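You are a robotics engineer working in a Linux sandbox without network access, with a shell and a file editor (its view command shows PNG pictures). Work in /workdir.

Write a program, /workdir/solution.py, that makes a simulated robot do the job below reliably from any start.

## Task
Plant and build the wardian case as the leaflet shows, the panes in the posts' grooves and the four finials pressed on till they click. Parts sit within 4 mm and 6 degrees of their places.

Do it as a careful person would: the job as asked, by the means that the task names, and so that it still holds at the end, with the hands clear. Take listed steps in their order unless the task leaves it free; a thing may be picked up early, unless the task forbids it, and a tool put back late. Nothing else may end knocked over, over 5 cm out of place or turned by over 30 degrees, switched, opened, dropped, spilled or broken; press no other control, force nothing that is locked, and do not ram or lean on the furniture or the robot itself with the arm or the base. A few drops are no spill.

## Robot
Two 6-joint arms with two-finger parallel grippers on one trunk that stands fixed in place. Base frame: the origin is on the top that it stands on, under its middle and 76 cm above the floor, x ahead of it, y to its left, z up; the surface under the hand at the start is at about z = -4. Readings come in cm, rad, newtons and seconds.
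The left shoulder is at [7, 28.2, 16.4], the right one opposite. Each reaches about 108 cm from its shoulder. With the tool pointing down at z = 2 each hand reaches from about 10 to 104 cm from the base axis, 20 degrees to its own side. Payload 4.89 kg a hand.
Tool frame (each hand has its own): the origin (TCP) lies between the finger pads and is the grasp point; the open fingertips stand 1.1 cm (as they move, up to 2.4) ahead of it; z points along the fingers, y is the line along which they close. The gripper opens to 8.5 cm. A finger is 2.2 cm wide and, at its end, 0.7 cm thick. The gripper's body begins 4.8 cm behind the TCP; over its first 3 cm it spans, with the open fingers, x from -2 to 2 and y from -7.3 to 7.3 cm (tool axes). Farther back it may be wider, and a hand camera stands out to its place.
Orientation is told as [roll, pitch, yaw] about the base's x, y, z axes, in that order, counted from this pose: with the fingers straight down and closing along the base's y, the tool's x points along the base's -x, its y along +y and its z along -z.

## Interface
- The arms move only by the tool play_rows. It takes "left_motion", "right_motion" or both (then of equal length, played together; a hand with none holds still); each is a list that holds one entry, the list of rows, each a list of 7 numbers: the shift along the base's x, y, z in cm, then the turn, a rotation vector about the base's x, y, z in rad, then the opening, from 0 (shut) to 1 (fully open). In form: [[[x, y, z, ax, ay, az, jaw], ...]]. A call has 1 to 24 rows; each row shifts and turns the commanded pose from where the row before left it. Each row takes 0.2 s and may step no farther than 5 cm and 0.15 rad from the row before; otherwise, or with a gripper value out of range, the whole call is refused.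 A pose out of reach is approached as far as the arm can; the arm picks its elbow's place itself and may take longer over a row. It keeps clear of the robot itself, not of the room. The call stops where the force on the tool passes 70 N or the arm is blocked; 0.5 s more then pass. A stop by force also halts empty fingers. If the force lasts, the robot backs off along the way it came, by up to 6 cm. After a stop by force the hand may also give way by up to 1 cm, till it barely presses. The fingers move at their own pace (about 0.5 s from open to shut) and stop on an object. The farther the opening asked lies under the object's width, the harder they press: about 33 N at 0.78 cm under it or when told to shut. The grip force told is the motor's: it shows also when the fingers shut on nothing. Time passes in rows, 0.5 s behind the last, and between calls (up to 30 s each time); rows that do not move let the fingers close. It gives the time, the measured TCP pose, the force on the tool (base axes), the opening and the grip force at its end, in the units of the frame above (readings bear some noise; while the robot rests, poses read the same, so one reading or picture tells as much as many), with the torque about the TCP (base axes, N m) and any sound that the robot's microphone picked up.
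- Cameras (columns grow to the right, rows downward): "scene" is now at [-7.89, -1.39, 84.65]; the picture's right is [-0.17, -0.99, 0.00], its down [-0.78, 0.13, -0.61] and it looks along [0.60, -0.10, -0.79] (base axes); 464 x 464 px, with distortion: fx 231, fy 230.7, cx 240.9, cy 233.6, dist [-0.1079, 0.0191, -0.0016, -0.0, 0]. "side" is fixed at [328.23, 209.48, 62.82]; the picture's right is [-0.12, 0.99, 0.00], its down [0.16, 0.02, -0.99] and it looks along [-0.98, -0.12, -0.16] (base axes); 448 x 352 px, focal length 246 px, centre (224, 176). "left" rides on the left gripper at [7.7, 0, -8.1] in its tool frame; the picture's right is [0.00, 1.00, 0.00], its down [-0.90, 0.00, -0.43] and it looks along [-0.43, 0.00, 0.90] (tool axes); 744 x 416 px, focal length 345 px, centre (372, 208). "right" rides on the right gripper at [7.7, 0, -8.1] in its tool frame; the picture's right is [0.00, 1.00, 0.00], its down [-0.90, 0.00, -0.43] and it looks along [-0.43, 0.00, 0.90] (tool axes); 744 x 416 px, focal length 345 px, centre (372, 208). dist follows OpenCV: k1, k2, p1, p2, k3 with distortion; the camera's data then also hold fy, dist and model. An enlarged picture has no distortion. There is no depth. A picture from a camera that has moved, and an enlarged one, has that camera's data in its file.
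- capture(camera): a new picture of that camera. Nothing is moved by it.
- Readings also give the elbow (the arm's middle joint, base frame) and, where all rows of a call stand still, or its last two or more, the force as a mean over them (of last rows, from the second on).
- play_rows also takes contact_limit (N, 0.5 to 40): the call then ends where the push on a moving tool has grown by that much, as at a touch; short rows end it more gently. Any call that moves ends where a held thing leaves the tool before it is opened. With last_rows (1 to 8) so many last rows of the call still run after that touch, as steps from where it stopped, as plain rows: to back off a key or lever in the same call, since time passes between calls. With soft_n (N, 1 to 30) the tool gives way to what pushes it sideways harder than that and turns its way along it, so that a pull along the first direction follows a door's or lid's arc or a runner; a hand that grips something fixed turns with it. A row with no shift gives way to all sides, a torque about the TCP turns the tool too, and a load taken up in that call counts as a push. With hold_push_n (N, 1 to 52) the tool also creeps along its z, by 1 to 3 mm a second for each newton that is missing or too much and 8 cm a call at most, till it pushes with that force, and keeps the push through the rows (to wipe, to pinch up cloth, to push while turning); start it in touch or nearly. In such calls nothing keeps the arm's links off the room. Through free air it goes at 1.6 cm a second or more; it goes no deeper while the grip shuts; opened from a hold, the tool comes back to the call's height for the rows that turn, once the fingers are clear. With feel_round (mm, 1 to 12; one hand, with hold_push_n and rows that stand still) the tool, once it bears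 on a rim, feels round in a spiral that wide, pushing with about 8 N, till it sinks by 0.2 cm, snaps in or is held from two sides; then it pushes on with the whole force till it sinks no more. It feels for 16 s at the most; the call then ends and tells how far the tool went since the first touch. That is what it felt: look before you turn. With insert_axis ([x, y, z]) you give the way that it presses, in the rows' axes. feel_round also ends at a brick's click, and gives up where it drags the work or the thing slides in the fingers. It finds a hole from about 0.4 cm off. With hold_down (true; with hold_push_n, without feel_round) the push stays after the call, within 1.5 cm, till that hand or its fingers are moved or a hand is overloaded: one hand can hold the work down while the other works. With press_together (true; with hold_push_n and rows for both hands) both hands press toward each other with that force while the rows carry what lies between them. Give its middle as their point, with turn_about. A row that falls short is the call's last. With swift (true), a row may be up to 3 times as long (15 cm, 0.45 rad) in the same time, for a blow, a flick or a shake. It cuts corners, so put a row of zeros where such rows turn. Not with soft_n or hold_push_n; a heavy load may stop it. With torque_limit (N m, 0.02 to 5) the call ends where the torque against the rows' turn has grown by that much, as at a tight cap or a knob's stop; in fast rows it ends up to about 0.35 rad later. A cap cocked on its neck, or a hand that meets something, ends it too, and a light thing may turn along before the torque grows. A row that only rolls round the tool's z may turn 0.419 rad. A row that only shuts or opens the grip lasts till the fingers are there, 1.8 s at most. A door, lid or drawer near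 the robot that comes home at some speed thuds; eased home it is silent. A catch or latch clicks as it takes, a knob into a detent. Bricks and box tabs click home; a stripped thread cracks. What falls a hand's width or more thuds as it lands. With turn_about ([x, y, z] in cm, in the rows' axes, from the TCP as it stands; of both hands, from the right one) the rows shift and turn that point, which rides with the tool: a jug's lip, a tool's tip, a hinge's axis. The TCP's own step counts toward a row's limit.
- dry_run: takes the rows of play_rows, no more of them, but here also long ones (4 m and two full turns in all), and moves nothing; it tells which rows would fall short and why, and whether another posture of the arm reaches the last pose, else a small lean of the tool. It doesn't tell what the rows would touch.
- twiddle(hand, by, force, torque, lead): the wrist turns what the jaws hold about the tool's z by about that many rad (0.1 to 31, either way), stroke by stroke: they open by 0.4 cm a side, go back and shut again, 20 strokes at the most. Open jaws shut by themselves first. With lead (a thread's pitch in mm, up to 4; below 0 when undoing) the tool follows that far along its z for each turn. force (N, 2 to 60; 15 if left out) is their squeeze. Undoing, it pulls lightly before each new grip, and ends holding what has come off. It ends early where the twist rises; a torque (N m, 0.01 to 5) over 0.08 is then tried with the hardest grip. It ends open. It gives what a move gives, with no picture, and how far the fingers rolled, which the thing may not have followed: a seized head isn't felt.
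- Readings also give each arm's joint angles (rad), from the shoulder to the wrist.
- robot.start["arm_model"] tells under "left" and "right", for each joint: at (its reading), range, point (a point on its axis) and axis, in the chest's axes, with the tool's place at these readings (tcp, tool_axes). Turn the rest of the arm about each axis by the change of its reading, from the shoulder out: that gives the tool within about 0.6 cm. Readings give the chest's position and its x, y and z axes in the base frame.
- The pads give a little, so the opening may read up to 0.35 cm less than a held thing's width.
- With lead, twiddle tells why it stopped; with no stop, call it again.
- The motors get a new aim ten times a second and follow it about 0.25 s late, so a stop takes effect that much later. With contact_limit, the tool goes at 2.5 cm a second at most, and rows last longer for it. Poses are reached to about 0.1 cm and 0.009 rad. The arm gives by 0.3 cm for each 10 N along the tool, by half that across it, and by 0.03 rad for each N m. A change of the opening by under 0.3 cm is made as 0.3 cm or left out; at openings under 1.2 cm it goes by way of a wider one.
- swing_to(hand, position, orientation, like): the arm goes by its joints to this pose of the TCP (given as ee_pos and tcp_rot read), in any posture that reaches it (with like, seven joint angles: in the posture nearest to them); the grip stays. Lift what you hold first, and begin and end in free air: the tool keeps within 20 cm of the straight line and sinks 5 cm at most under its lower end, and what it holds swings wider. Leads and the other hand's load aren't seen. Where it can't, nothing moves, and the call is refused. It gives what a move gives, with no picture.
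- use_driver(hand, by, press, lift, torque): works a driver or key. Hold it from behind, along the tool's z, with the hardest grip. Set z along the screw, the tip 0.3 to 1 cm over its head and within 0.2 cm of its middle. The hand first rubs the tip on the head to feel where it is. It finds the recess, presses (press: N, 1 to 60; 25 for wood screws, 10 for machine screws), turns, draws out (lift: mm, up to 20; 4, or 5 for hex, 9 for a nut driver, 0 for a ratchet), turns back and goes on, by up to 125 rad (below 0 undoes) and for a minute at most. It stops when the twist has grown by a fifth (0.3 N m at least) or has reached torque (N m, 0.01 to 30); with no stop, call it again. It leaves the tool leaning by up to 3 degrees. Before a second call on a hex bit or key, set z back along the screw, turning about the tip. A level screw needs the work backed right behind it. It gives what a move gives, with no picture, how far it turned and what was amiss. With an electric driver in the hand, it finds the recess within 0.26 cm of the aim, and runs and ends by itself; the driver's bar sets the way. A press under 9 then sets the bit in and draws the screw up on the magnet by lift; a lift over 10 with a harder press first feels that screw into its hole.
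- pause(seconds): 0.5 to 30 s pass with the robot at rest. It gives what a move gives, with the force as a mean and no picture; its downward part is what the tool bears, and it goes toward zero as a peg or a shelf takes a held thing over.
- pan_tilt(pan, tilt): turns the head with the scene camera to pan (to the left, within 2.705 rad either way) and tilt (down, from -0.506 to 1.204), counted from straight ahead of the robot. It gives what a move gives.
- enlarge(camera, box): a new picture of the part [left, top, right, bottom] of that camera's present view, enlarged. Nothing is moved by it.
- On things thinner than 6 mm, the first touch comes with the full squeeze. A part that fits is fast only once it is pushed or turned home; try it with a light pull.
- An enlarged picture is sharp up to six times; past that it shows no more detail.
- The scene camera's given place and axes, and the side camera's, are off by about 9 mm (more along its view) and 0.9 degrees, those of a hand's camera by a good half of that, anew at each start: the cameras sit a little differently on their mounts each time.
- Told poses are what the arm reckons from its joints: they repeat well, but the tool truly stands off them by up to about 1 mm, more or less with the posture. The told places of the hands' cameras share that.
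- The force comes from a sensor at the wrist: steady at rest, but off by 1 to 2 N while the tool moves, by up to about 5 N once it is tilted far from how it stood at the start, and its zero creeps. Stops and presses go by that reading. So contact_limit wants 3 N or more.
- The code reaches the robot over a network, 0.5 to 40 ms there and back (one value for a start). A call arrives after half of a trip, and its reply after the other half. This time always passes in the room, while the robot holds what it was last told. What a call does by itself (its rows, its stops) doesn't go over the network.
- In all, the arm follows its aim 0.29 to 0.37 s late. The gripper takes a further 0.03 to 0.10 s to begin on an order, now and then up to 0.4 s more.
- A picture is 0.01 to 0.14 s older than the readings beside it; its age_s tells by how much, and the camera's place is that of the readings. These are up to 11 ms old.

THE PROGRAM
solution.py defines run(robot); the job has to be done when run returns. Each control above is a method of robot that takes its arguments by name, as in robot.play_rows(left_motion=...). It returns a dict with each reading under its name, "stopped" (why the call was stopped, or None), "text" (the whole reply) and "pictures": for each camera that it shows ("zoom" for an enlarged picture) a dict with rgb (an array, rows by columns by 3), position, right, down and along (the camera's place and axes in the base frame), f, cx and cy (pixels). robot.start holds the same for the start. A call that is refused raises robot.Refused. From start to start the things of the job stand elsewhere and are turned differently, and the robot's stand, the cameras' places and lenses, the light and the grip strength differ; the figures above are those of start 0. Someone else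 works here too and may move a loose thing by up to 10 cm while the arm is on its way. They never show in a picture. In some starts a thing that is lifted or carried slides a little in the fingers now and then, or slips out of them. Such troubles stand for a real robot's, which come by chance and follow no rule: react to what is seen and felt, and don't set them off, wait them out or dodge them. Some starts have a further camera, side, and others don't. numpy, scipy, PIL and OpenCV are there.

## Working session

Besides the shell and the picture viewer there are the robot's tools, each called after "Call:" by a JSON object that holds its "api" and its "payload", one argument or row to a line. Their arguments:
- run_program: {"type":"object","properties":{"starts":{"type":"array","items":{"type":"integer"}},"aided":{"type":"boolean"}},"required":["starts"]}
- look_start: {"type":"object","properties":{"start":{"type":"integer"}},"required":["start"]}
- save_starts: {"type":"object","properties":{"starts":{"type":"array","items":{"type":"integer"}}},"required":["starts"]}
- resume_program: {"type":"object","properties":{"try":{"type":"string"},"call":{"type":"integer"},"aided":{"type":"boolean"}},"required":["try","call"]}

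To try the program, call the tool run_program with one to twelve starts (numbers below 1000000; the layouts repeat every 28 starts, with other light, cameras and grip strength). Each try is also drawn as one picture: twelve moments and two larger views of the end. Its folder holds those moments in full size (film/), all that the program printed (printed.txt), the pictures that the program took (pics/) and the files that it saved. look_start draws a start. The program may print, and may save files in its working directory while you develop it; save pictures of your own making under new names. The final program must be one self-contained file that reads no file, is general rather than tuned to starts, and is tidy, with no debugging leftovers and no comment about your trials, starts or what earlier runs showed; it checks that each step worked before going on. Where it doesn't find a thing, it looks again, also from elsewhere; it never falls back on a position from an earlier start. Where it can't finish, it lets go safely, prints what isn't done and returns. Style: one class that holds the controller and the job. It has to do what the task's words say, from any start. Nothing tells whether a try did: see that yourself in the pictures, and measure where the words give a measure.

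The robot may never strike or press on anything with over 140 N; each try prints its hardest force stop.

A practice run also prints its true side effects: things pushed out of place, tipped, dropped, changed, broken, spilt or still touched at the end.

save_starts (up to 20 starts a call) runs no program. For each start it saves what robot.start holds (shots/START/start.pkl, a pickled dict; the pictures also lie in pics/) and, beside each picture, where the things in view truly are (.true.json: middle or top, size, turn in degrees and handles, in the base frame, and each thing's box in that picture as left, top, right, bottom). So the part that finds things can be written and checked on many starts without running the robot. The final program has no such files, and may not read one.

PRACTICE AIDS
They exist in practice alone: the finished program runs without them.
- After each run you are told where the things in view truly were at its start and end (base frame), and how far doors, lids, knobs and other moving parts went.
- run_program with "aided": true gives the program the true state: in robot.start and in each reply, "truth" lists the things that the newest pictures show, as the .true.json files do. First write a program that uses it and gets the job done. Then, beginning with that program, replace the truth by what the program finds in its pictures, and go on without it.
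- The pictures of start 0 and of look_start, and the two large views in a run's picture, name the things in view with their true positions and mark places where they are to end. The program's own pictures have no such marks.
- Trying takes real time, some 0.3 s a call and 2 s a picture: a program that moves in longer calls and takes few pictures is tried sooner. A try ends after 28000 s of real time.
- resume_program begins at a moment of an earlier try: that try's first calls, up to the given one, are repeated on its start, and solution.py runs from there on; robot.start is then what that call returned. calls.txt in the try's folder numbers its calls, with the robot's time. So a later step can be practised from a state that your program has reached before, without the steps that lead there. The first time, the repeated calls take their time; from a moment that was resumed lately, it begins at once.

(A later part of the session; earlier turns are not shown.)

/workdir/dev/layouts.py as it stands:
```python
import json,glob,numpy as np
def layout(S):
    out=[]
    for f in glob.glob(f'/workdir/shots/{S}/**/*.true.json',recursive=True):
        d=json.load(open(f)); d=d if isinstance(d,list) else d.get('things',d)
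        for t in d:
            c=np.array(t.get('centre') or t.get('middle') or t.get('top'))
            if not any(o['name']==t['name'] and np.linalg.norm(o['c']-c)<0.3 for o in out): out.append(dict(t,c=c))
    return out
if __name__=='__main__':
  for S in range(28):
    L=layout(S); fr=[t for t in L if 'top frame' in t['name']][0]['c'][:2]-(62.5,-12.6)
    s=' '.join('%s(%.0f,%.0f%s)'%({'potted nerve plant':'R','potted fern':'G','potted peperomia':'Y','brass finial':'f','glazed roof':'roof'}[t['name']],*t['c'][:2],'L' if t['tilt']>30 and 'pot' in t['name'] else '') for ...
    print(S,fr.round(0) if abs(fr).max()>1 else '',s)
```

```bash
cd /workdir; sed -n 1,330p src/c_ctl.py
```

```text
def spot_plinth(view):
    """Likely poses of the plinth: oblongs of its size, darker and redder than the wood on all sides."""
    cell, origin = 0.4, np.array([10.0, -45.0])
    grid = np.dstack([*np.meshgrid(np.arange(250), np.arange(225)), np.zeros((225, 250))]) * cell
    a, b, shade = np.moveaxis(sample(view.chroma, project(view, grid + (*origin, -1))), 2, 0)
    u, v = np.meshgrid(*[np.arange(-36, 37) * cell] * 2)
    peaks = []

    def mean(field, mask):
        return cv2.filter2D(field, -1, np.float32(mask / mask.sum()))

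    for yaw in around(18, math.pi) - math.pi / 2:
        x, y = u * math.cos(yaw) + v * math.sin(yaw), v * math.cos(yaw) - u * math.sin(yaw)
        inner = (np.abs(x) < 7.8) & (np.abs(y) < 5.8)
        sides = [(np.abs(s * x - 10.4) < 1.2) & (np.abs(y) < 6) for s in (1, -1)]
        sides += [(np.abs(s * y - 8.2) < 1.2) & (np.abs(x) < 8) for s in (1, -1)]
        red, dark = mean(a - b, inner), mean(-shade, inner)
        score = sum(np.minimum(np.minimum(red - mean(a - b, side), 0.5 * (dark + mean(shade, side))), 0.2)
                    for side in sides) - np.sqrt(np.abs(mean((a - b) ** 2, inner) - red ** 2))
        for _ in range(3):
            row, column = np.unravel_index(score.argmax(), score.shape)
            peaks.append((score.max(), pose((*(origin + (column * cell, row * cell)), -0.4), Z * yaw)))
            cv2.circle(score, (int(column), int(row)), 20, -9, -1)
    poses = []
    for _, T in sorted(peaks, key=lambda peak: -peak[0]):
        if all(norm(T[:3, 3] - other[:3, 3]) > 8 for other in poses):
            poses.append(T)
    return poses[:3]


# ---------------------------------------------------------------- grasps

def upright(T):
    return T[2, 2] > 0.9


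def levelled(T):
    return pose(T[:3, 3], Z * math.atan2(T[1, 0], T[0, 0]))


def new_part(name, T):
    return Record(name=name, shape=KINDS[name], pose=T, seated=False)


def off_seat(T, seat):
    """How far a pose is beside and over a seat, and how much it leans."""
    shift = T[:3, 3] - seat[:3, 3]
    return norm(shift[:2]), shift[2], norm(T[:3, 2] - seat[:3, 2])


def in_seat(T, seat):
    beside, over, lean = off_seat(T, seat)
    return beside < 0.35 and abs(over) < 0.35 and lean < 0.09


def lowest(shape, T):
    return min(moved(T, points)[:, 2].min() for points, _ in shape.pieces)


def lying(shape, place, angle):
    """The part on its side with its middle over the place and its top toward the angle."""
    return pose_along(place + shape.radius * Z - heading(angle) * shape.middle[2], heading(angle), Z)


def grasps(part, anyhow):
    """Ways to take the part: the tool's pose, the width held, and a cost.

    anyhow: also those that serve only to lay it elsewhere.
    """
    shape, T, ways = part.shape, part.pose, []

    def add(pad, depth, toward, leans, width=shape.width, cost=0.0):
        """Pads at a point and fingertips deeper by depth; the hand leans toward a direction."""
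        toward = heading(math.atan2(toward[1], toward[0]))
        for lean, side in itertools.product(np.radians(leans), (1, -1)):
            z = -Z * math.cos(lean) - toward * math.sin(lean)
            deep = depth(lean) if callable(depth) else depth
            tool = pose_along(pad + z * (deep - fingertip(width)), z, side * toward)
            ways.append(Record(tool=tool, width=width, cost=cost + 0.5 * abs(lean) + 0.1 * side * toward[0]))

    def over_ground(lean):
        return min(0.8, (shape.radius - 0.13 - 1.1 * abs(math.sin(lean))) / math.cos(lean))

    x, y, axis = T[:3, 0], T[:3, 1], T[:3, 2]
    wide = (0, 10, -10, 20, -20, 28, -28, 35, -35, 42, -42)
    if not upright(T):
        if part.name == 'finial':
            for along, lean in ((1.0, 20), (0.85, 25), (0.7, 30)):
                add(moved(T, along * Z), over_ground, axis, (lean,), cost=-0.2)
            body = moved(T, np.vstack([points for points, _ in shape.pieces]) - 0.9 * Z) - T[:3, 3]
            for angle, aside in itertools.product(around(8, math.pi) if anyhow else (), (0, 0.6, -0.6)):
                toward = pose(turn=Z * angle)[:3, :3] @ axis
                across = body @ np.cross(Z, toward)
                pad = moved(T, 0.9 * Z) + np.cross(Z, toward) * (across.max() + across.min()) / 2 + aside * toward
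                askew = (0, 0.25, 0.6, 1.0, 0.6)[round(math.asin(math.sin(angle)) * 8 / math.pi)]
                add(pad, over_ground, toward, (0,), np.ptp(across), askew + 0.5 * abs(aside))
                add(pad, over_ground, toward, (14, -14) if askew > 0.5 else (14, -14, 28, -28), np.ptp(across),
                    1.4 * askew + 0.5 * abs(aside))
        elif part.name == 'post':
            add(moved(T, 6.6 * Z), over_ground, axis, (35, 25, 15, 0, -20))
        else:
            add(moved(T, 2.75 * Z), over_ground, axis, (45, 35, 55), cost=-0.4)
            add(moved(T, 2.75 * Z), over_ground, axis, (20, 0, -20))
            add(moved(T, 2.75 * Z), 0.35, axis, (0, 10, -10), cost=0.4)
    elif part.name == 'post':
        for toward in (x, y):
            add(moved(T, 6.8 * Z), 0.9, toward, wide)
    elif 'pane' in part.name:
        for along in (0, 1.1, -1.1, 2.2, -2.2):
            add(moved(T, (along, 0, 6.6)), 1.2, x, wide, cost=0.08 * abs(along))
            add(moved(T, (along, 0, 7.3)), 0.8, x, wide, cost=0.08 * abs(along) + 0.6)
    elif part.name == 'frame':
        for rail in (4.65, -4.65):
            add(moved(T, (0, rail, 0)), 0.3, x, (0,), cost=-0.02 * moved(T, rail * Y)[1])
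    else:
        height = {'roof': 4.95, 'finial': 0.4}.get(part.name, 1.6)
        for angle in around(12, math.pi):
            add(moved(T, height * Z), 0.0, moved(T, heading(angle)) - T[:3, 3], (0,))
            if part.name in POTS:
                add(moved(T, 2.7 * Z), 0.8, heading(angle), (20, -20), cost=0.3)
    return ways


# ---------------------------------------------------------------- the robot and its job

class CaseBuilder:
    HOVER = 7.5      # how far over a grasp the hand stops to look
    SLIDE = 3.0      # how far a part may have slid down in the fingers before it is measured
    TIGHT = 0.1      # the least room that a plan must leave round the hand
    ROOMY = 0.7      # room beyond which more is no better
    SEEN = 0.45      # the share of an outline that has to match
    BETTER = 0.06    # how much more of it has to match before a part counts as having shifted

    def __init__(self, robot):
        self.robot, self.reply = robot, robot.start
        chest = pose(robot.start['chest position'])
        chest[:3, :3] = np.transpose(robot.start['chest axes'])
        self.arms = {side: self.read_arm(robot.start['arm_model'][side], chest) for side in ('left', 'right')}
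        self.lenses = {name: self.read_picture(robot.start['pictures'][name]) for name in ('left', 'scene')}
        self.lenses['left'].pose = inv(self.tool()) @ self.lenses['left'].pose
        self.mount_error = {name: np.eye(4) for name in self.lenses}
        self.board_colour = {name: np.zeros(3, np.float32) for name in self.lenses}
        self.opening = 8.5
        self.sounds = ''
        self.kit = pose((60, 0, -0.4))
        self.parts = []
        self.held = self.grasp = None      # the part in the fingers, and its pose in the tool frame
        self.taken_at = None               # the tool's pose for the latest grasp
        self.unlucky = []                  # such poses after which there was trouble

    # ------------------------------------------------------------ the arm's model

    @staticmethod
    def read_arm(model, chest):
        used = [i for i, axis in enumerate(model['axis']) if any(axis)]
        axes = np.array(model['axis'])[used] @ chest[:3, :3].T
        tool = pose(model['tcp'])
        tool[:3, :3] = Rotation.from_matrix(np.transpose(model['tool_axes'])).as_matrix()
        points, axes = moved(chest, np.array(model['point'])[used]), axes / norm(axes, axis=1)[:, None]
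        links = np.diff(np.vstack([points, (chest @ tool)[:3, 3]]), axis=0)
        low, high = np.transpose(model['range'])[:, used] + ((0.15,), (-0.15,))
        low[2], low[4], high[4] = 0.22, 0.4, math.pi - 0.4
        return Record(used=used, at=np.array(model['at'])[used], low=low, high=high, points=points, axes=axes,
                      tool=chest @ tool, sideways=links[:4].sum(0) @ axes[1],
                      lengths=(*norm(np.cross(links[1:3], axes[1]), axis=1), links[3:5].sum(0) @ axes[4],
                               -links[4:].sum(0) @ axes[5]))

    def tool(self, side='left'):
        T = pose(self.reply[side + '_ee_pos'])
        T[:3, :3] = Rotation.from_euler('xyz', self.reply[side + '_tcp_rot']).as_matrix() * (-1, 1, -1)
        return T

    def joints(self):
        return np.array(self.reply['left_joint angles'])[self.arms['left'].used]

    def forward(self, joints, side='left'):
        """The tool's pose at these joint angles, a point on each joint's axis, and the axes."""
        arm, T, points, axes = self.arms[side], np.eye(4), [], []
        for point, axis, angle in zip(arm.points, arm.axes, joints - arm.at):
            points.append(moved(T, point))
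            axes.append(T[:3, :3] @ axis)
            joint = pose(turn=axis * angle)
            joint[:3, 3] = point - joint[:3, :3] @ point
            T = T @ joint
        return T @ arm.tool, np.array(points), np.array(axes)

    def inverse(self, goal):
        """The left arm's joints for a pose, elbow up and well within their ranges; else None."""
        arm, x, z = self.arms['left'], goal[:3, 0], goal[:3, 2]
        upper, fore, wrist, hand = arm.lengths
        centre = goal[:3, 3] - hand * z - arm.points[0]
        pan = math.atan2(centre[1], centre[0]) - math.asin(arm.sideways / max(math.hypot(*centre[:2]), 20))
        ahead, across = heading(pan), heading(pan + math.pi / 2)
        axis = np.cross(z, across)
        axis /= norm(axis) + 1e-9
        out, up = (centre - wrist * axis) @ ahead, (centre - wrist * axis)[2]
        elbow = math.acos(np.clip((out ** 2 + up ** 2 - upper ** 2 - fore ** 2) / (2 * upper * fore), -1, 1))
        shoulder = math.atan2(out, up) - math.atan2(fore * math.sin(elbow), upper + fore * math.cos(elbow))
        joints = np.array([-pan, shoulder, elbow, shoulder + elbow + math.atan2(axis[2], axis @ ahead),
                           math.acos(-z @ across), math.atan2(np.cross(axis, x) @ z, -axis @ x)])
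        return joints if ((joints > arm.low) & (joints < arm.high)).all() else None

    def arm_balls(self, T, joints):
        """Balls that cover the wrist and the forearm."""
        points = self.forward(joints)[1]
        wrist = moved(T, np.outer(np.arange(14, 27, 3), -Z))
        links = np.vstack([np.linspace(wrist[-1], points[4], 3), np.linspace(points[4], points[3], 3),
                           np.linspace(points[3], points[2], 6)])
        return np.vstack([np.c_[wrist, [4.1] * len(wrist)], np.c_[links, [6.0] * len(links)]])

    # ------------------------------------------------------------ what is in the way

    def obstacles(self, parts=None, but=None, opaque=False):
        """The fixed things and these parts (else all that are known) as (pose, box) pairs."""
        parts = [p for p in (self.parts if parts is None else parts)
                 if p is not but and p is not self.held and not (opaque and p.shape.clear)]
        return ([(self.kit, b) for b in FIXTURES] + [(p.pose, b) for p in parts for b in p.shape.boxes]
                + [(np.eye(4), b) for b in SURROUNDINGS] + [(self.tool('right'), box((-6, 10.5), 8, (-32, 3)))])

    def room(self, T, joints, opening, boxes, floor=-99.0, load=None):
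        """The least gap between the arm, with its load, and the boxes; the floor may be nearly touched."""
        balls = hand_shape(round(opening, 1)).balls
        if load is not None:
            balls = np.vstack([balls, np.c_[load, np.zeros(len(load))]])
        arm, points = self.arm_balls(T, joints), moved(T, balls[:, :3])
        least = (gaps(arm[:, :3], boxes) - arm[:, 3]).min(1)
        near = (boxes.low < points.max(0) + 3).all(1) & (boxes.high > points.min(0) - 3).all(1)
        least[near] = np.minimum(least[near], (gaps(points, boxes, near) - balls[:, 3]).min(1))
        ground = (boxes.high[:, 2] < floor + 0.25) & (least > -0.05)
        return min(2.5, np.where(ground, np.maximum(least, self.ROOMY), least).min())

    def ease(self, tool, opening, boxes, floor, rise):
        """The room on a way straight down to the tool pose; less near a joint's end, negative out of reach."""
        arm, joints, over = self.arms['left'], self.inverse(tool), self.inverse(raised(tool, rise))
        if joints is None or over is None:
            return -9.0
        least = min(self.ROOMY, self.TIGHT + 3 * np.min([(q - arm.low, arm.high - q) for q in (joints, over)]))
        for height in (0, 2, 5):
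            if least >= self.TIGHT:
                least = min(least, self.room(raised(tool, height), joints, opening, boxes, floor))
        return least

    def out_of_sight(self, part, tool, boxes):
        """Whether anything, even glass, is between the hand camera and the part."""
        eye = moved(tool, self.lenses['left'].pose[:3, 3])
        return hidden(moved(part.pose, part.shape.middle)[None], eye, boxes, np.empty((0, 4)))[0]

    def plan_put(self, part, grasp, width, goals, boxes, spin=True):
        """The best of the goal poses, in any of the part's like turns, for a part held in this way."""
        shape, ways, best = part.shape, [], None
        for rank, goal in enumerate(goals):
            for angle in around(shape.spins if spin and upright(goal) else 1):
                seat = goal @ pose(turn=Z * angle)
                tool = seat @ inv(grasp)
                backward = max(0.0, -tool[0, 2]) + max(0.0, tool[1, 2])
                ways.append((0.2 * rank + 0.05 * (1 + tool[0, 0]) + 0.3 * backward, seat, tool))
        for cost, seat, tool in sorted(ways, key=lambda way: way[0]):
            if best and self.ROOMY - cost <= best.worth:
                break
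            if tool[2, 2] < 0 and tool[1, 2] < 0.6:
                room = self.ease(tool, width + 1.3, boxes, lowest(shape, seat), shape.entry + 5)
                if room >= self.TIGHT and (not best or room - cost > best.worth):
                    best = Record(seat=seat, worth=room - cost)
        return best

    def plan(self, part, goals=(), boxes=None):
        """The best grasp from which the part can be brought to one of the goals, if any; else None."""
        boxes = boxes or solids(self.obstacles(but=part))
        floor, best = lowest(part.shape, part.pose), Record(worth=-9)
        ways = grasps(part, anyhow=not any(map(upright, goals)))
        for way in ways:
            way.cost += 0.25 * sum(norm((way.tool - T) * (4, 4, 4, 1)) < 1.2 for T in self.unlucky)
            way.cost += 0.3 * self.out_of_sight(part, raised(way.tool, self.HOVER), boxes)
        for way in sorted(ways, key=lambda way: way.cost):
            if self.ROOMY - way.cost <= best.worth + 0.1:
                break
            options = []
            for margin, cost in ((0.5, 0.5), (0.8, 0.3), (1.2, 0.12), (1.7, 0.0)):
                room = self.ease(way.tool, way.width + margin, boxes, floor, self.HOVER)
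                if room < self.TIGHT:
                    break
                options.append((room - cost - way.cost, way.width + margin))
            if options and max(options)[0] > best.worth:
                way.worth, way.opening = max(options)
                if goals:
                    put = self.plan_put(part, inv(way.tool) @ part.pose, way.width, goals, boxes)
                    way.worth = min(way.worth, put.worth + 0.3 - way.cost) if put else -9
                best = max(best, way, key=lambda option: option.worth)
        return best if best.worth > -9 else None

    # ------------------------------------------------------------ moving

    def play(self, steps, side='left', **options):
        """Plays rows of shifts and turns; tells whether a touch ended them."""
        jaw = self.opening / 8.5 if side == 'left' else 1.0
        rows = [[*map(float, step), float(np.clip(jaw, 0, 1))] for step in steps]
        for first in range(0, len(rows), 24):
            try:
                self.reply = self.robot.play_rows(**{side + '_motion': [rows[first:first + 24]]}, **options)
            except self.robot.Refused as refusal:
                raise Trouble(str(refusal)) from refusal
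            self.sounds += str(self.reply.get('heard', ''))
            stopped = self.reply['stopped']
            if self.held and self.reply['left_grip_width'] < 0.5 * self.held.shape.width and not self.opening:
                raise Trouble(f'the {self.held.name} slipped from the fingers')
            if stopped and 'as much as was asked' not in stopped:
                raise Trouble(stopped)
            if stopped:
                return True
        return False

    def set_jaws(self, opening):
        self.opening = opening
        self.play(np.zeros((2, 6)))
        return self.reply['left_grip_width']

    def straight(self, goal, stride=2.0, **options):
        step = step_between(self.tool(), goal)
        count = max(1, math.ceil(norm(step[:3]) / stride), math.ceil(norm(step[3:]) / 0.1))
        return self.play([step / count] * count, **options)

    def settle(self, goal, point=(0, 0, 2.4)):
        """Corrects the pose until a point of the tool frame is where the goal has it."""
        for _ in range(3):
            if norm(moved(self.tool(), point) - moved(goal, point)) < 0.05:
                break
            self.straight(goal)
```

```bash
cd /workdir; sed -n 331,640p src/c_ctl.py
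```

```text
    def lower(self, depth, limit, slow=1.0):
        """Goes down until it touches, slowly over the first and the last stretch."""
        ends = min(depth / 2, slow)
        quick = math.ceil((depth - 2 * ends) / 0.35)
        drops = [ends / math.ceil(ends / 0.1)] * math.ceil(ends / 0.1)
        drops = drops + [(depth - 2 * ends) / max(quick, 1)] * quick + drops
        return self.play([(0, 0, -drop, 0, 0, 0) for drop in drops], contact_limit=limit)

    def joint_path(self, stations, side='left'):
        path = [stations[0]]
        for a, b in zip(stations, stations[1:]):
            way = step_between(self.forward(a, side)[0], self.forward(b, side)[0])
            count = math.ceil(max(np.abs(b - a).max() / 0.1, norm(way[:3]) / 3))
            path += list(np.linspace(a, b, count + 1)[1:])
        return path, [self.forward(joints, side)[0] for joints in path]

    def follow(self, poses, side='left'):
        """Follows a path of the arm's model, and makes up on the way for its offset at the start."""
        offset = step_between(self.tool(side), poses[0]) / max(len(poses) - 1, 1)
        steps = []
        for a, b in zip(poses, poses[1:]):
            step = step_between(a, b) + offset
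            count = math.ceil(max(norm(step[:3]) / 4.5, norm(step[3:]) / 0.14, 1))
            steps += [step / count] * count
        self.play(steps, side)

    def load(self, slid=0.0):
        """Points on the held part in the tool frame, also where it would be had it slid down."""
        points = moved(self.grasp, np.vstack([skin(b, 1.5) for b in self.held.shape.boxes]))
        return np.vstack([points, points - slid * self.tool()[2, :3]])

    def travel(self, goal, least=-0.2, slid=0.0):
        """Goes to a pose by the lowest way on which the arm and its load keep clear of everything."""
        start, last = self.tool(), self.inverse(goal)
        if last is None:
            raise Trouble('a pose is out of reach')
        boxes, load = solids(self.obstacles()), self.load(slid) if self.held else None
        opening = max(self.reply['left_grip_width'], self.opening)
        there = self.room(goal, last, opening, boxes, load=load)
        if there < least:
            raise Trouble('a pose is too tight')
        needed, ways = min(2.3, there, self.room(start, self.joints(), opening, boxes, load=load)) - 0.3, []
        for lift, swing in ((0, 0), (3, 0), (6, 0), (10, 0), (15, 0), (10, 0.3), (20, 0), (20, 0.3), (27, 0)):
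            level, stations = min(start[2, 3], goal[2, 3]) + lift, []
            for T, joints in ((start, self.joints()), (goal, last)):
                over = (self.inverse(pose((-back, 0, level - T[2, 3])) @ T) for back in (0, 4, 8, 14))
                stations.append(next((q for q in over if q is not None and T[2, 3] < level), joints))
            middle = np.mean(stations, axis=0) - swing * np.eye(6)[0]
            path, poses = self.joint_path([self.joints(), stations[0], middle, stations[1], last])
            ways.append((min(self.room(T, q, opening, boxes, load=load) for q, T in zip(path, poses)), poses))
            if ways[-1][0] >= needed:
                break
        room, poses = max(ways, key=lambda way: way[0])
        if room < min(needed, 0.3):
            raise Trouble('there is no free way')
        self.follow(poses)
        if norm(step_between(self.tool(), goal) * (1, 1, 1, 10, 10, 10)) > 1.5:
            raise Trouble('the arm fell short of its pose')

    def park_right_arm(self):
        """Folds the right arm low beside the board without drawing its elbow back."""
        now = self.arms['right'].at
        stations = [now, (now[0], 0.09, 2.1, 2.19, math.pi / 2, now[0]), (0, 0.09, 2.15, 2.24, math.pi / 2, 0),
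                    (-0.03, 0.09, 2.3, 2.2, math.pi / 2, -1.4)]
        self.follow(self.joint_path(np.array(stations), 'right')[1], 'right')

    # ------------------------------------------------------------ looking

    @staticmethod
    def read_picture(picture):
        T = pose(picture['position'])
        T[:3, :3] = Rotation.from_matrix(np.c_[picture['right'], picture['down'], picture['along']]).as_matrix()
        return Record(rgb=picture['rgb'], pose=T, f=picture['f'],
                      centre=np.array([picture['cx'], picture['cy']]) - 0.5)

    def snap(self, camera, points, most=6.0):
        """A picture, enlarged as far as it still holds the points."""
        lens = self.lenses[camera]
        mount = self.tool() @ lens.pose if camera == 'left' else lens.pose
        pixels = project(Record(pose=mount @ self.mount_error[camera], f=lens.f, centre=lens.centre), points)
        size = np.array(lens.rgb.shape[1::-1])
        low, high = np.clip(pixels.min(0), 0, size), np.clip(pixels.max(0), 0, size)
        half = size / 2 / np.clip((size / (high - low + 1)).min(), 1, most)
        middle = np.clip((low + high) / 2, half, size - half)
        reply = self.robot.enlarge(camera=camera, box=[int(round(v)) for v in (*(middle - half), *(middle + half))])
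        self.sounds += str(reply.get('heard', ''))
        view = self.read_picture(reply['pictures']['zoom'])
        view.camera, view.told = camera, view.pose
        view.pose = view.told @ self.mount_error[camera]
        develop(view, self.board_colour[camera])
        view.balls = self.arm_balls(self.tool(), self.joints())
        view.hand = [(self.tool(), b) for b in hand_shape(round(self.reply['left_grip_width'], 1)).boxes]
        return view

    def aim(self, point, eye, angle=0.0):
        """Points the hand camera at a point from the offset eye, the picture's right toward the angle."""
        camera = pose_along(np.add(point, eye), -np.array(eye) / norm(eye), heading(angle))
        self.travel(camera @ inv(self.lenses['left'].pose), least=2.0)

    def match(self, views, part, guesses, reach, slack, frame=None):
        others = self.obstacles(but=part, opaque=True)
        return fit(views, [solids(others + view.hand) for view in views], part.shape, guesses, reach, slack, frame)

    def views_of(self, shape, poses, margin, cameras=('left', 'scene')):
        points = np.vstack([moved(T, shape.corners) for T in poses])
        points = np.vstack([points + margin * way for way in (X, -X, Y, -Y)])
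        return [self.snap(camera, points, 4.0 if camera == 'left' else 6.0) for camera in cameras]

    def find_kit(self):
        """Finds the plinth in the scene camera, or else from above, and confirms it from near by."""
        plinth = Record(shape=KINDS['plinth'])
        bench = corners(box((25, 100), 35, (-2, -2)))
        for camera, y in (('scene', 0), ('left', 0), ('left', 20), ('left', -15)):
            if camera == 'left':
                self.aim((60, y, -2), (0, 8, 50))
            for self.kit in spot_plinth(self.snap(camera, bench)):
                if self.inverse(raised(self.kit @ pose(turn=Y * math.pi), 15)) is None:
                    continue
                self.aim(self.kit[:3, 3], (0, 6, 30))
                view = self.views_of(plinth.shape, [self.kit], 4, ['left'])[0]
                found = fit([view], [solids(view.hand)], plinth.shape,
                            [pose(shift) @ self.kit for shift in itertools.product((-2, 0, 2), (-2, 0, 2), (0,))],
                            (1.2, 1.2, 1, 0, 0, 0.12), (3, 3, 2, 0.01, 0.01, 0.2))
                if found.support > self.SEEN:
                    self.kit = levelled(found.pose)
                    self.parts = [new_part(name, self.kit @ pose(p)) for name in STORES for p in STORES[name]]
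                    return
        raise Trouble('the plinth was not found')

    def calibrate(self):
        """Solves for the plinth's pose and both cameras' mounts from many views of the plinth's rims."""
        shape, lines = KINDS['plinth'], []

        def watch(camera, spread):
            view = self.views_of(shape, [self.kit], 2 + spread, [camera])[0]
            shifts = itertools.product({-spread, 0, spread}, {-spread, 0, spread}, (0,))
            found = fit([view], [solids(view.hand)], shape, [pose(s) @ self.kit for s in shifts],
                        (1.4, 1.4, 0.8, 0, 0, 0.04), (2, 2, 2, 0.02, 0.02, 0.03))
            lines.extend(found.lines if found.support > self.SEEN else [])

        def residuals(v):
            for line in lines:
                error = v[4:10] if line.view.camera == 'left' else v[10:]
                line.view.pose = line.view.told @ pose(error[:3], error[3:])
            miss = misses(lines, pose(v[:3], Z * v[3])[None])[0] * np.hstack([k.worth for k in lines])
            return np.r_[miss / 0.02, v[4:] / np.repeat((0.4, 0.008, 0.4, 0.008), 3)]

        for along, eye, angle in ((0, (0, 11, 24), 0), (-11, (0, 0, 27), 0), (11, (0, 0, 27), 0),
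                                  (0, (11, 3, 24), -1.3), (0, (0, 0, 27), 1.57), (0, (-19, 0, 19), 1.57),
                                  (0, (-11, 0, 24), 1.57), (0, (-2, -11, 24), 3.0)):
            self.aim(self.kit[:3, 3] + along * X, eye, angle)
            watch('left', 0)
        self.aim(self.kit[:3, 3] + (-10, 22, 0), (-15, 0, 32), 1.57)
        watch('scene', 2.5)
        if len(lines) < 6 or lines[-1].view.camera != 'scene':
            raise Trouble('the cameras could not be calibrated')
        first = np.r_[self.kit[:3, 3], math.atan2(self.kit[1, 0], self.kit[0, 0]), np.zeros(12)]
        v = least_squares(residuals, first, loss='soft_l1', x_scale='jac').x
        self.kit = pose(v[:3], Z * v[3])
        self.mount_error = {'left': pose(v[4:7], v[7:10]), 'scene': pose(v[10:13], v[13:])}
        wood = moved(self.kit, skin(box((-16, 12), (-9, 9), (BOARD, BOARD)), 1.0))
        wood = wood[np.abs((wood - self.kit[:3, 3]) @ self.kit[:3, 0]) > 9.5]
        for camera in self.lenses:
            seen = np.vstack([sample(k.view.chroma, project(k.view, wood)[None])[0]
                              for k in lines if k.view.camera == camera])
            self.board_colour[camera][:2] = np.median(seen[seen[:, 2] >= np.median(seen[:, 2]), :2], 0)

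    def levels(self, place):
        """The heights of the tops on which a thing near this place may rest."""
        x, y, _ = moved(inv(self.kit), place)
        found = []
        for top in TOPS[::-1]:
            inside = min(x - top[0, 0], top[1, 0] - x, y - top[0, 1], top[1, 1] - y)
            if inside > -2.0:
                found.append(self.kit[2, 3] + top[1, 2])
            if inside > 2.0:
                break
        return found

    def resting_poses(self, shape, view, pixel, height):
        """The ways in which a part may stand or lie whose point at that height shows at this pixel."""
        poses = []
        for level in self.levels(on_level(view, pixel, self.kit[2, 3] + BOARD + 1)):
            if shape.spins != 4:
                foot = on_level(view, pixel, level + height) - height * Z
                poses += [pose(foot, Z * a) for a in around(1 if shape.spins == 24 else 12, math.pi)]
            if shape.radius:
                place = on_level(view, pixel, level + shape.radius) - shape.radius * Z
                poses += [lying(shape, place, a) for a in around(10)]
        return poses

    def lacking(self, name):
        return len(dict(STEPS)[name]) - sum(p.name == name for p in self.parts)

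    def survey(self):
        """Looks over the board from above for the parts not yet seated; from elsewhere if some lack."""
        views, earlier = [], [p for p in self.parts if not p.seated and p.name not in STORES]
        for shift in ((0, 0, 0), (13, -7, 0), (-7, 6, 0)):
            for x, y, eye in ((-29, 5, (0, 0, 36)), (-29, -14, (0, 12, 34)), (-3, -14, (0, 12, 34)),
                              (24, -10, (-14, 14, 30)), (24, 5, (-14, 14, 30)), (-3, 5, (0, 0, 36))):
                point = moved(self.kit, np.add((x, y, BOARD), shift))
                try:
                    self.aim(point - 4 * Y, eye)
                except Trouble:
                    continue
                views.append(self.snap('left', point + corners(box(20, 13, 0))))
            self.parts = [p for p in self.parts if p.seated]
            self.find_parts(views, earlier)
            if not any(self.lacking(name) for name, _ in STEPS):
                return

    def find_parts(self, views, earlier):
        """Looks for parts in the racks, in the open seats, where they were last seen, and then by colour."""
        def candidate(name, guesses, reach, slack=(3, 3, 0.1, 0.01, 0.01, 0.5)):
            part = new_part(name, guesses[0])
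            middle = moved(guesses[0], part.shape.middle)
            off_centre = [np.abs(project(v, middle) / v.rgb.shape[1::-1] - 0.5).max() for v in views]
            near = [views[i] for i in np.argsort(off_centre)[:3] if off_centre[i] < 0.5]
            found = self.match(near, part, guesses, reach, slack)
            part.pose, part.support = found.pose, found.support
            return part

        def accept(candidates, least=self.SEEN):
            for part in sorted(candidates, key=lambda p: -p.support):
                middle = moved(part.pose, part.shape.middle)[None]
                if part.support > least and self.lacking(part.name) and (
                        gaps(middle, solids(self.obstacles())).min() > 0.1):
                    self.parts.append(part)

        for name, places in STORES.items():
            if self.lacking(name):
                accept([candidate(name, [self.kit @ pose(p)], (0.7, 0.7, 0, 0, 0, 0), (0.5, 0.5, 0.1, 0.05, 0.05, 0.02))
                        for p in places])
        name = self.step()
        if name and self.lacking(name):
            accept([candidate(name, [seat], (0.3, 0.3, 0.6, 0, 0, 0), (0.3, 0.3, 0.5, 0.05, 0.05, 0.02))
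                    for seat in self.open_seats(name)])
        accept([candidate(p.name, [p.pose], (0.5, 0.5, 0, 0, 0, 0.1)) for p in earlier
                if min(abs(lowest(p.shape, p.pose) - z) for z in self.levels(p.pose[:3, 3])) < 0.3], 0.6)
        for name, colour, height, spread in SIGNS:
            shape, tried, candidates = KINDS[name], [], []
            for view in views if self.lacking(name) else ():
                explained = [moved(p.pose, corners(b + np.array([[-0.3], [0.3]])))
                             for p in self.parts for b in p.shape.boxes]
                for pixel in blobs(view, colour, explained, 0.6 * (view.f / 36) ** 2):
                    guesses = self.resting_poses(shape, view, pixel, height)
                    place = on_level(view, pixel, self.kit[2, 3] + BOARD + 1)
                    if guesses and all(norm(place - other) > 1.0 for other in tried):
                        tried.append(place)
                        turn = 0.35 if shape.radius else 0.14
                        candidates.append(candidate(name, guesses, (spread, spread, 0, 0, 0, turn)))
            accept(candidates)

    def locate(self, part):
        """Measures a resting part from near by; tells by how much it is off from where it was thought."""
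        shape, guesses = part.shape, [part.pose]
        middle = moved(part.pose, shape.middle)
        if not upright(part.pose):
            guesses = [pose(middle, Z * angle) @ pose(-middle) @ part.pose for angle in around(10)]
        if shape.spins == 24 and not part.seated:
            floor = lowest(shape, part.pose)
            guesses += [raised(T, z - floor) for z in self.levels(middle) if abs(z - floor) > 0.6 for T in guesses]
        reach, slack = (1.2, 1.2, 0, 0, 0, 0.35 if shape.radius else 0.15), (2, 2, 0.05, 0.003, 0.003, 0.3)
        if upright(part.pose) and shape.spins == 24:
            reach = (1.2, 1.2, 0, 0, 0, 0)
        elif upright(part.pose) and part.name == 'post':
            reach, slack = (0.3, 0.3, 0, 0.1, 0.1, 0), (0.2, 0.2, 0.05, 0.05, 0.05, 0.03)
        elif 'pane' in part.name:
            reach, slack = (0, 0.3, 0, 0.05, 0, 0.02), (0.03, 0.2, 0.03, 0.02, 0.003, 0.02)
        frame = levelled(part.pose) if upright(part.pose) else None
        found = self.match(self.views_of(shape, [part.pose], 2.0, ['left']), part, guesses, reach, slack,
                           frame if len(guesses) == 1 else None)
        if found.support < self.SEEN:
            if self.out_of_sight(part, self.tool(), solids(self.obstacles(but=part))):
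                return 0.0
            raise Trouble(f'the {part.name} is not where it was')
        before, part.pose = part.pose, found.pose
        if upright(part.pose):      # the fingers will set it straight about the place where they grip
            grip = 0.65 * shape.corners[:, 2].max() * Z
            part.pose = levelled(part.pose @ pose(grip)) @ pose(-grip)
        return norm(moved(part.pose, shape.corners) - moved(before, shape.corners), axis=1).max()

    def verify(self, part, guesses, reach, slack, frame):
        """The part's pose: the first guess, unless another pose fits new pictures clearly better."""
        views = self.views_of(part.shape, guesses[:3], 1.0)
        still = self.match(views, part, guesses[:1], np.zeros(6), (0.04, 0.04, 0.04, 0.005, 0.005, 0.008))
        free = self.match(views, part, guesses, reach, slack, frame)
        if max(still.support, free.support) < self.SEEN - 0.15:
            raise Trouble(f'the {part.name} does not show where it should be')
        needed = still.support + (0 if part.name == 'frame' else self.BETTER)
        return free.pose if free.support > needed else guesses[0]

    def measure_held(self):
        """Measures how the part lies in the fingers, in which it may have slid down or turned."""
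        part, tool = self.held, self.tool()
        expected = tool @ self.grasp
        closing = tool[:3, 1]
        pads = pose_along(moved(tool, 1.5 * Z), Z, np.cross(closing, Z))
        twist = 0.01 if part.name == 'post' or 'pane' in part.name else 0.08
        sag = 0.08 if part.name == 'frame' else 0.01
        part.pose = self.verify(part, [raised(expected, -slid) for slid in (0, 1, 2, 3, 4)],
                                (0.3, 0.05, 0.6, sag, 0.15, twist), (0.2, 0.05, 1, sag, 0.08, twist), pads)
        self.grasp = inv(tool) @ part.pose
```

```bash
cd /workdir; cat src/d_job.py; cat dev/mock.py
```

```text
    # ------------------------------------------------------------ handling

    def take(self, part, goals):
        """Grips a part in a way that suits the goals, looking again on the way to it."""
        for _ in range(4):
            plan = self.plan(part, goals)
            if not plan:
                raise Trouble(f'there is no room to take the {part.name}')
            grasp, self.opening, self.taken_at = inv(plan.tool) @ part.pose, plan.opening, plan.tool
            self.travel(raised(plan.tool, self.HOVER))
            if self.locate(part) > 0.7:
                continue
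            tool = part.pose @ inv(grasp)
            self.straight(raised(tool, self.HOVER - 0.5))
            touched = self.straight(raised(tool, 1.0), 0.5, contact_limit=4)
            if not touched:
                self.settle(raised(tool, 1.0))
                touched = self.lower(1.0, 4) and self.tool()[2, 3] > tool[2, 3] + 0.3
            if touched or self.locate(part) > 0.5:
                self.straight(raised(self.tool(), self.HOVER))
                continue
            if not 0.85 * part.shape.width - 0.1 < self.set_jaws(0.0) < 1.15 * plan.width + 0.1:
                self.set_jaws(plan.opening)
                raise Trouble(f'the fingers missed the {part.name}')
            self.held, self.grasp, self.taken_at = part, inv(tool) @ part.pose, tool
            return
        raise Trouble(f'the {part.name} could not be reached')

    def release(self):
        part, self.held = self.held, None
        self.set_jaws(self.reply['left_grip_width'] + 1.3)
        self.straight(raised(self.tool(), 1.0), 0.5)
        self.straight(raised(self.tool(), self.HOVER - 1.0))
        return part

    def pick_up(self, part, goals):
        self.take(part, goals)
        self.straight(raised(self.tool(), self.HOVER), 0.5)

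    def show_held(self, seat):
        """Holds the part well over its seat, turned so that the scene camera sees much of it."""
        shape, lens, ways = self.held.shape, self.lenses['scene'], []
        others, boxes, load = self.obstacles(opaque=True), solids(self.obstacles()), self.load(self.SLIDE)
        for angle, height in itertools.product((0, 0.7, -0.7, 1.4, -1.4), np.arange(shape.entry + 4, 23, 2.0)):
            T = raised(pose(seat[:3, 3], Z * angle) @ pose(-seat[:3, 3]) @ seat, height)
            tool = T @ inv(self.grasp)
            joints = self.inverse(tool)
            room = -1 if joints is None else self.room(tool, joints, shape.width, boxes, load=load)
            if room > 0.3:
                view = Record(**vars(lens), balls=self.arm_balls(tool, joints))
                hand = [(tool, b) for b in hand_shape(round(shape.width, 1)).boxes]
                shown = 5 + len(outline(view, shape, T, solids(others + hand), 0.2).points)
                face_on = 0.4 + abs(tool[:3, 1] @ lens.pose[:3, 2])
                handy = 1 - 0.05 * np.abs(joints - self.joints()).max() - 0.02 * height
                ways.append((shown * face_on * handy * ramp(room, 0.3, 1.5), tool))
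        if not ways:
            raise Trouble(f'there is no room over the seat of the {self.held.name}')
        self.travel(max(ways, key=lambda way: way[0])[1], slid=self.SLIDE)

    def put(self, goals):
        """Lowers the held part into one of the goals, feels it seat, and lets go."""
        part, boxes = self.held, solids(self.obstacles())
        for aside in ((0, 0), (0, 0), (0.15, 0), (-0.15, 0), (0, 0.15), (0, -0.15)):
            plan = self.plan_put(part, self.grasp, part.shape.width, goals, boxes)
            if plan:
                self.show_held(plan.seat)
                self.measure_held()
                plan = (self.plan_put(part, self.grasp, part.shape.width, [plan.seat], boxes, spin=False)
                        or self.plan_put(part, self.grasp, part.shape.width, goals, boxes))
            if not plan:
                raise Trouble(f'there is no room to set the {part.name} down')
            seat = plan.seat
            above = part.shape.entry + 0.5
            tool = pose((*aside, above)) @ seat @ inv(self.grasp)
            self.travel(raised(tool, 3.0))
            touched = self.straight(tool, 0.3, contact_limit=4)
            if not touched:
                self.settle(tool, self.grasp[:3, 3])
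                touched = self.lower(above + 0.4, 6, 1.5)
            if 'pane' not in part.name and not (touched and abs(off_seat(self.tool() @ self.grasp, seat)[1]) < 0.25):
                self.measure_held()
            beside, over, _ = off_seat(self.tool() @ self.grasp, seat)
            if beside < 0.4 and over < max(0.35, 0.45 * (above - 0.5)):
                self.release()
                part.pose = self.verify(part, [seat], (0.4, 0.4, 0.5, 0.08, 0.08, 0.03),
                                        (0.1, 0.1, 0.2, 0.02, 0.02, 0.02), seat)
                return
            self.straight(raised(self.tool(), above + 3.0 - over), 0.7)
        raise Trouble(f'the {part.name} does not go into its seat')

    def lay_down(self, goals):
        """Lays the held part on its side at one of the goals."""
        plan = self.plan_put(self.held, self.grasp, self.reply['left_grip_width'], goals, solids(self.obstacles()))
        if not plan:
            raise Trouble(f'there is no room to lay the {self.held.name} down')
        self.travel(raised(plan.seat @ inv(self.grasp), self.HOVER), slid=self.SLIDE)
        self.lower(self.HOVER + 0.4, 4)
        self.release().pose = plan.seat

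    def free_places(self, part, standing):
        """Poses for the part on the open end of the board, the roomiest places first."""
        boxes = solids(self.obstacles(but=part)[len(TOPS) - 1:])
        grid = moved(self.kit, np.array(list(itertools.product(range(-34, -13, 2), range(-16, 7, 2), [BOARD]))))
        worth = np.minimum(gaps(grid + Z, boxes).min(0), 8) - 0.04 * norm(grid - part.pose[:3, 3], axis=1)
        places = []
        for place in grid[np.argsort(-worth)]:
            if all(norm(place - other) > 5 for other in places):
                places.append(place)
        if standing:
            return [pose(place) for place in places[:3]]
        return [lying(part.shape, place, a) for place in places[:2] for a in around(8)]

    def set_aside(self, part):
        """Moves a part to an open place from which it can be brought to its seat; tells whether it did."""
        seats = self.open_seats(part.name)
        for standing in (True, False):
            if (upright(part.pose) or part.name in POTS) if standing else not upright(part.pose):
                goals = (T for T in self.free_places(part, standing) if self.plan(new_part(part.name, T), seats))
                goals = list(itertools.islice(goals, 3))
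                if goals and self.plan(part, goals):
                    self.pick_up(part, goals)
                    (self.put if standing else self.lay_down)(goals)
                    return True
        return False

    def clear_way_to(self, part):
        """Sets aside the part itself, or else a loose neighbour that hems it in; tells whether it did."""
        if part.shape.radius and not (part.name == 'post' and upright(part.pose)) and self.set_aside(part):
            return True
        others = [(norm(p.pose[:3, 3] - part.pose[:3, 3]), p) for p in self.parts
                  if p is not part and not p.seated and (p.name not in STORES or not upright(p.pose))]
        return any(self.set_aside(p) for gap, p in sorted(others, key=lambda other: other[0]) if gap < 11)

    # ------------------------------------------------------------ the job

    def open_seats(self, name):
        """The seats for parts of this kind that are still empty."""
        seats = [self.kit @ T for T in dict(STEPS)[name]]
        frames = [p.pose for p in self.parts if p.name == 'frame' and p.seated]
        if frames and name in ('finial', 'roof'):      # these go where the frame has come to sit
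            seats = [raised(levelled(frames[0]), self.kit[2, 3] - frames[0][2, 3]) @ T for T in dict(STEPS)[name]]
        return [T for T in seats if not any(p.seated and p.name == name and norm(p.pose[:3, 3] - T[:3, 3]) < 2
                                            for p in self.parts)]

    def step(self):
        """The first kind of part that is not yet all in place."""
        return next((name for name, _ in STEPS if self.open_seats(name)), None)

    def make_room(self):
        """Moves away a finial that the built case would shut in; tells whether it did."""
        staying = [p for p in self.parts if p.name in ('finial', 'roof') and not p.seated]
        case = (self.kit, box(7.6, 5.6, (0, 9.3)))
        for part in [p for p in staying if p.name == 'finial']:
            boxes = solids(self.obstacles([p for p in staying if p is not part]) + [case])
            later = self.plan(part, boxes=boxes)
            if not (later and later.worth > -0.3) and self.set_aside(part):
                return True
        return False

    def click_home(self, part):
        """Presses with the shut fingers on the tip of a finial that sits on its pin, until it clicks."""
        over = pose(part.pose[:3, 3] + (0, 0.2, 3.3 + fingertip(0)), Y * math.pi)
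        self.opening = 0.0
        self.travel(raised(over, 3.0))
        self.settle(raised(over, 3.0))
        self.straight(over, 0.5, contact_limit=4)
        for force in (22, 30, 38):
            if 'snap' not in self.sounds:
                self.play([(0, 0, -0.12, 0, 0, 0)] * 24, contact_limit=force)
        self.straight(raised(self.tool(), self.HOVER), 1.0)
        if 'snap' not in self.sounds:
            raise Trouble('a finial did not click')
        self.sounds = ''

    def seat_one(self, name):
        """Brings one part of this kind a stage nearer to being fixed in its seat, if one is left."""
        seats = self.open_seats(name)
        if not seats:
            return False
        loose = sorted((p for p in self.parts if p.name == name and not p.seated), key=lambda p: p.pose[0, 3])
        if not loose:
            raise Trouble(f'no {name} was found')
        for part in loose:
            if any(in_seat(part.pose, seat) for seat in seats):
                if name == 'finial':
                    self.click_home(part)
                part.seated = True
                return True
        for part in loose:
            if self.plan(part, seats):
                self.pick_up(part, seats)
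                self.put(seats)
                return True
        if not any(self.clear_way_to(part) for part in loose):
            raise Trouble(f'there is no room to take the {name}')
        return True

    def back_off(self):
        """Sets whatever is still held down where it came from, and rises clear."""
        if self.held and self.reply['left_grip_width'] > 0.5 * self.held.shape.width:
            with contextlib.suppress(Trouble):
                self.travel(raised(self.taken_at, self.HOVER), slid=self.SLIDE)
            self.lower(25, 4, 0.1)
        self.held = None
        self.set_jaws(self.reply['left_grip_width'] + 1.3)
        self.straight(raised(self.tool(), self.HOVER))

    def persist(self, action):
        """Repeats an action while it finds work; after a trouble the board is looked over anew."""
        troubles = 0
        for _ in range(40):
            try:
                if not action():
                    return
            except Trouble as trouble:
                troubles += 1
                if troubles > 6:
                    raise
                print('looking again:', trouble)
                self.back_off()
                self.unlucky += [] if self.taken_at is None else [self.taken_at]
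                self.survey()
        raise Trouble('the work makes no headway')

    def build(self):
        self.park_right_arm()
        self.find_kit()
        self.calibrate()
        self.survey()
        for name, _ in STEPS:
            if name in (POTS[0], 'post', 'long pane'):
                self.persist(self.make_room)
            self.persist(functools.partial(self.seat_one, name))

    def run(self):
        try:
            self.build()
        except (Trouble, self.robot.Refused) as trouble:
            undone = ', '.join(name for name, _ in STEPS if self.open_seats(name))
            print(f'stopped: {trouble}; not done: {undone}')
            with contextlib.suppress(Trouble, self.robot.Refused):
                self.back_off()


def run(robot):
    CaseBuilder(robot).run()
"""kinematic mock of the whole job: planning only"""
import sys,time,copy,io,contextlib
from sim import *
from layouts import layout
NM={'potted nerve plant':'red pot','potted fern':'green pot','potted peperomia':'yellow pot','brass finial':'finial','glazed roof':'roof'}
class Mock(CaseBuilder):
    def setup(s,S,seed):
        b=builder(S); s.reply=b.reply; rng=s.rng=np.random.default_rng(seed*100+S); s.t=0; s.events=[]; s.worst=9
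        L=layout(S); fr=[t for t in L if 'top frame' in t['name']][0]['c']; s.kit=pose((fr[0],fr[1]+15.8,-0.4))
        s.parts=[new_part(n,s.kit@pose(p)) for n in STORES for p in STORES[n]]
        for t in L:
            if t['name'] in NM:
                n=NM[t['name']]; sh=KINDS[n]; c=t['c']; lev=s.kit[2,3]+(BOARD if abs(c[0]-s.kit[0,3])<39 and -22<c[1]-s.kit[1,3]<10 else TABLE)
                yaw=math.radians(t['yaw'])
                if t['tilt']>30:
                    for _ in range(50):
                        a=yaw+(rng.integers(4) if n=='finial' else 1)*math.pi/2; T=lying(sh,np.r_[c[:2],lev]-(0 if n=='finial' else 1.3)*heading(a),a)
                        if gaps(moved(T,sh.corners),solids(s.obstacles()[1:] if lev<-3 else s.obstacles()[2:])).min()>-0.2: break
                else: T=pose((*c[:2],lev),Z*yaw)
                s.parts.append(new_part(n,T))
        while s.lacking('finial'):
            p=new_part('finial',pose((rng.uniform(25,80),rng.uniform(-15,15),0)))
            if s.shove(p,10): s.parts.append(p)
        if seed>1:
            loose=[p for p in s.parts if p.name not in STORES]
            for i in rng.choice(len(loose),3,replace=False): s.shove(loose[i],10)
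        s.q=s.inverse(pose((60,3,25),Y*math.pi)); s.set_pose()
    def shove(s,p,dist):
        for _ in range(60):
            c=p.pose[:3,3]+heading(s.rng.uniform(0,7))*s.rng.uniform(2,dist); lv=s.levels(c); k=moved(inv(s.kit),c)
            if c[0]<18.5 or k[1]>13.5 or k[1]<-26: continue
            for lev in lv:
                if lev>-1: continue
                a=s.rng.uniform(0,7); T=lying(p.shape,np.r_[c[:2],lev],a) if not upright(p.pose) or p.name=='finial' else pose((*c[:2],lev),Z*a)
                pts=moved(T,np.vstack([skin(b,0.7) for b in p.shape.boxes])); pts[:,2]=np.maximum(pts[:,2],lev+0.6)
                kk=moved(inv(s.kit),pts)
                if lev>-3 and not((abs(kk[:,0])<39)&(kk[:,1]<10)&(kk[:,1]>-22)).all(): continue
                if gaps(pts,solids(s.obstacles(but=p))).min()>0.5: p.pose=T; return True
    def set_pose(s):
        T=s.forward(s.q)[0]; s.reply['left_ee_pos']=T[:3,3]; s.reply['left_tcp_rot']=Rotation.from_matrix(T[:3,:3]*(-1,1,-1)).as_euler('xyz')
        j=np.zeros(7); j[s.arms['left'].used]=s.q; s.reply['left_joint angles']=j
    def play(s,steps,side='left',**o):
        T=s.tool(); s.t+=0.5*math.ceil(len(steps)/24)
        for st in steps:
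            st=np.array(st,float); assert norm(st[:3])<=5 and norm(st[3:])<=0.15,st
            P=T[:3,3]+st[:3]; T=pose(turn=st[3:])@T; T[:3,3]=P; s.t+=max(0.2,norm(st[:3])/2.5 if o else 0)
            for _ in range(8):
                F,pts,ax=s.forward(s.q); m=step_between(F,T)*(1,1,1,30,30,30)
                if abs(m).max()<0.003: break
                J=np.c_[np.cross(ax,F[:3,3]-pts),30*ax]; s.q=s.q+np.linalg.solve(J@J.T+0.01*np.eye(6),J@m)
            else: s.events.append('IK!')
            if s.check:
                r=s.room(T,s.q,max(s.opening,s.reply['left_grip_width']),solids(s.obstacles(but=s.target)[3:]))
                if r<-0.3 and r<s.worst: s.worst=r; s.events.append('hit %.1f %s'%(r,s.target and s.target.name))
        s.set_pose(); s.reply['left_grip_width']=s.opening or s.width
        if o.get('contact_limit',0)>20: s.sounds+='snap'; return True
        return False
    target=None; check=False; width=0
    def plan(s,part,goals,*a,**k):
        r=super().plan(part,goals,*a,**k)
        if r: s.width=r.width
        return r
    def take(s,part,goals):
        s.target=part; super().take(part,goals); s.before=s.tool()
        if s.width>part.shape.width+.2: s.events.append('w%.1f'%s.width)
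    def lower(s,depth,limit,slow=1.0):
        if not s.held: return super().lower(depth,limit,slow)
        super().lower(depth-0.4 if depth<20 else s.HOVER,limit,slow); return True
    def release(s): s.held.pose=s.tool()@s.grasp; return super().release()
    def locate(s,part): return 0
    def verify(s,part,guesses,*a,**k): return guesses[0]
    def set_aside(s,part,*a,**k):
        r=super().set_aside(part,*a,**k); s.events.append(('aside ' if r else 'NOaside ')+'%s(%.0f,%.0f)'%(part.name,*s.was[id(part)][:2,3])); return r
    def back_off(s):
        s.events.append('T:'+str(sys.exc_info()[1])); p=s.held; T=p and p.pose
        super().back_off()
    park_right_arm=find_kit=calibrate=lambda s:None
    def survey(s,*a): pass
    def inspect(s,*a): return False
def make(S,seed):
    m=Mock(FakeRobot(S)); m.setup(S,seed); m.was={id(p):p.pose.copy() for p in m.parts}; return m
def one(S,seed,check=False):
    m=make(S,seed); m.check=check; t=time.process_time()
    try:
        with contextlib.redirect_stdout(io.StringIO()): m.build()
        r='ok'
    except Trouble as e: r='FAIL %s %s'%(e,[(p.name,p.pose[:3,3].round(1).tolist(),p.pose[:3,2].round(1).tolist()) for p in m.parts if p.name==m.step() and not p.seated][:2])
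    return m,'%d/%d %s t%.0f cpu%.0f %s'%(S,seed,r,m.t,time.process_time()-t,' '.join(dict.fromkeys(m.events)))
def job(a): return one(*a)[1]
if __name__=='__main__':
    import multiprocessing as mp
    L=[(S,seed,'check' in sys.argv) for seed in eval(sys.argv[2]) for S in eval(sys.argv[1])]; bad=0
    with mp.Pool(2) as p:
        for r in p.imap(job,L):
            bad+='FAIL' in r
            if 'q' not in sys.argv or 'FAIL' in r or 'T:' in r or 'hit' in r or 'IK!' in r: print(r,flush=True)
    print(bad,'of',len(L),'failed')
def tr(s,goal,least=0,slid=0):
    print=lambda *a: sys.stderr.write(' '.join(map(str,a))+'\n')
    print('start',s.joints(),s.tool()[:3,3],'goal',s.inverse(goal),goal[:3,3],goal[:3,2])
    boxes=solids(s.obstacles()); load=s.load(slid) if s.held else None; start=s.tool()
    for lift in (0,6,15,26):
        level, stations = min(start[2, 3], goal[2, 3]) + lift, [s.joints()]
        for T in (T for T in (start, goal) if T[2, 3] < level):
            over = (s.inverse(pose((-back, 0, level - T[2, 3])) @ T) for back in (0, 4, 8, 14))
            stations += itertools.islice((joints for joints in over if joints is not None), 1)
        path,poses=s.joint_path(stations+[s.inverse(goal)])
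        print(lift,len(stations),np.array([s.room(T,j,1.5,boxes,load=load) for j,T in zip(path,poses)]).round(1)[::2])
    print(np.array([T[:3,3] for T in poses])[::8].round(0).tolist())
def dbg_travel():
    old=Mock.travel
    def t(s,*a,**k):
        try: old(s,*a,**k)
        except Trouble: tr(s,*a,**k); raise
    Mock.travel=t
```

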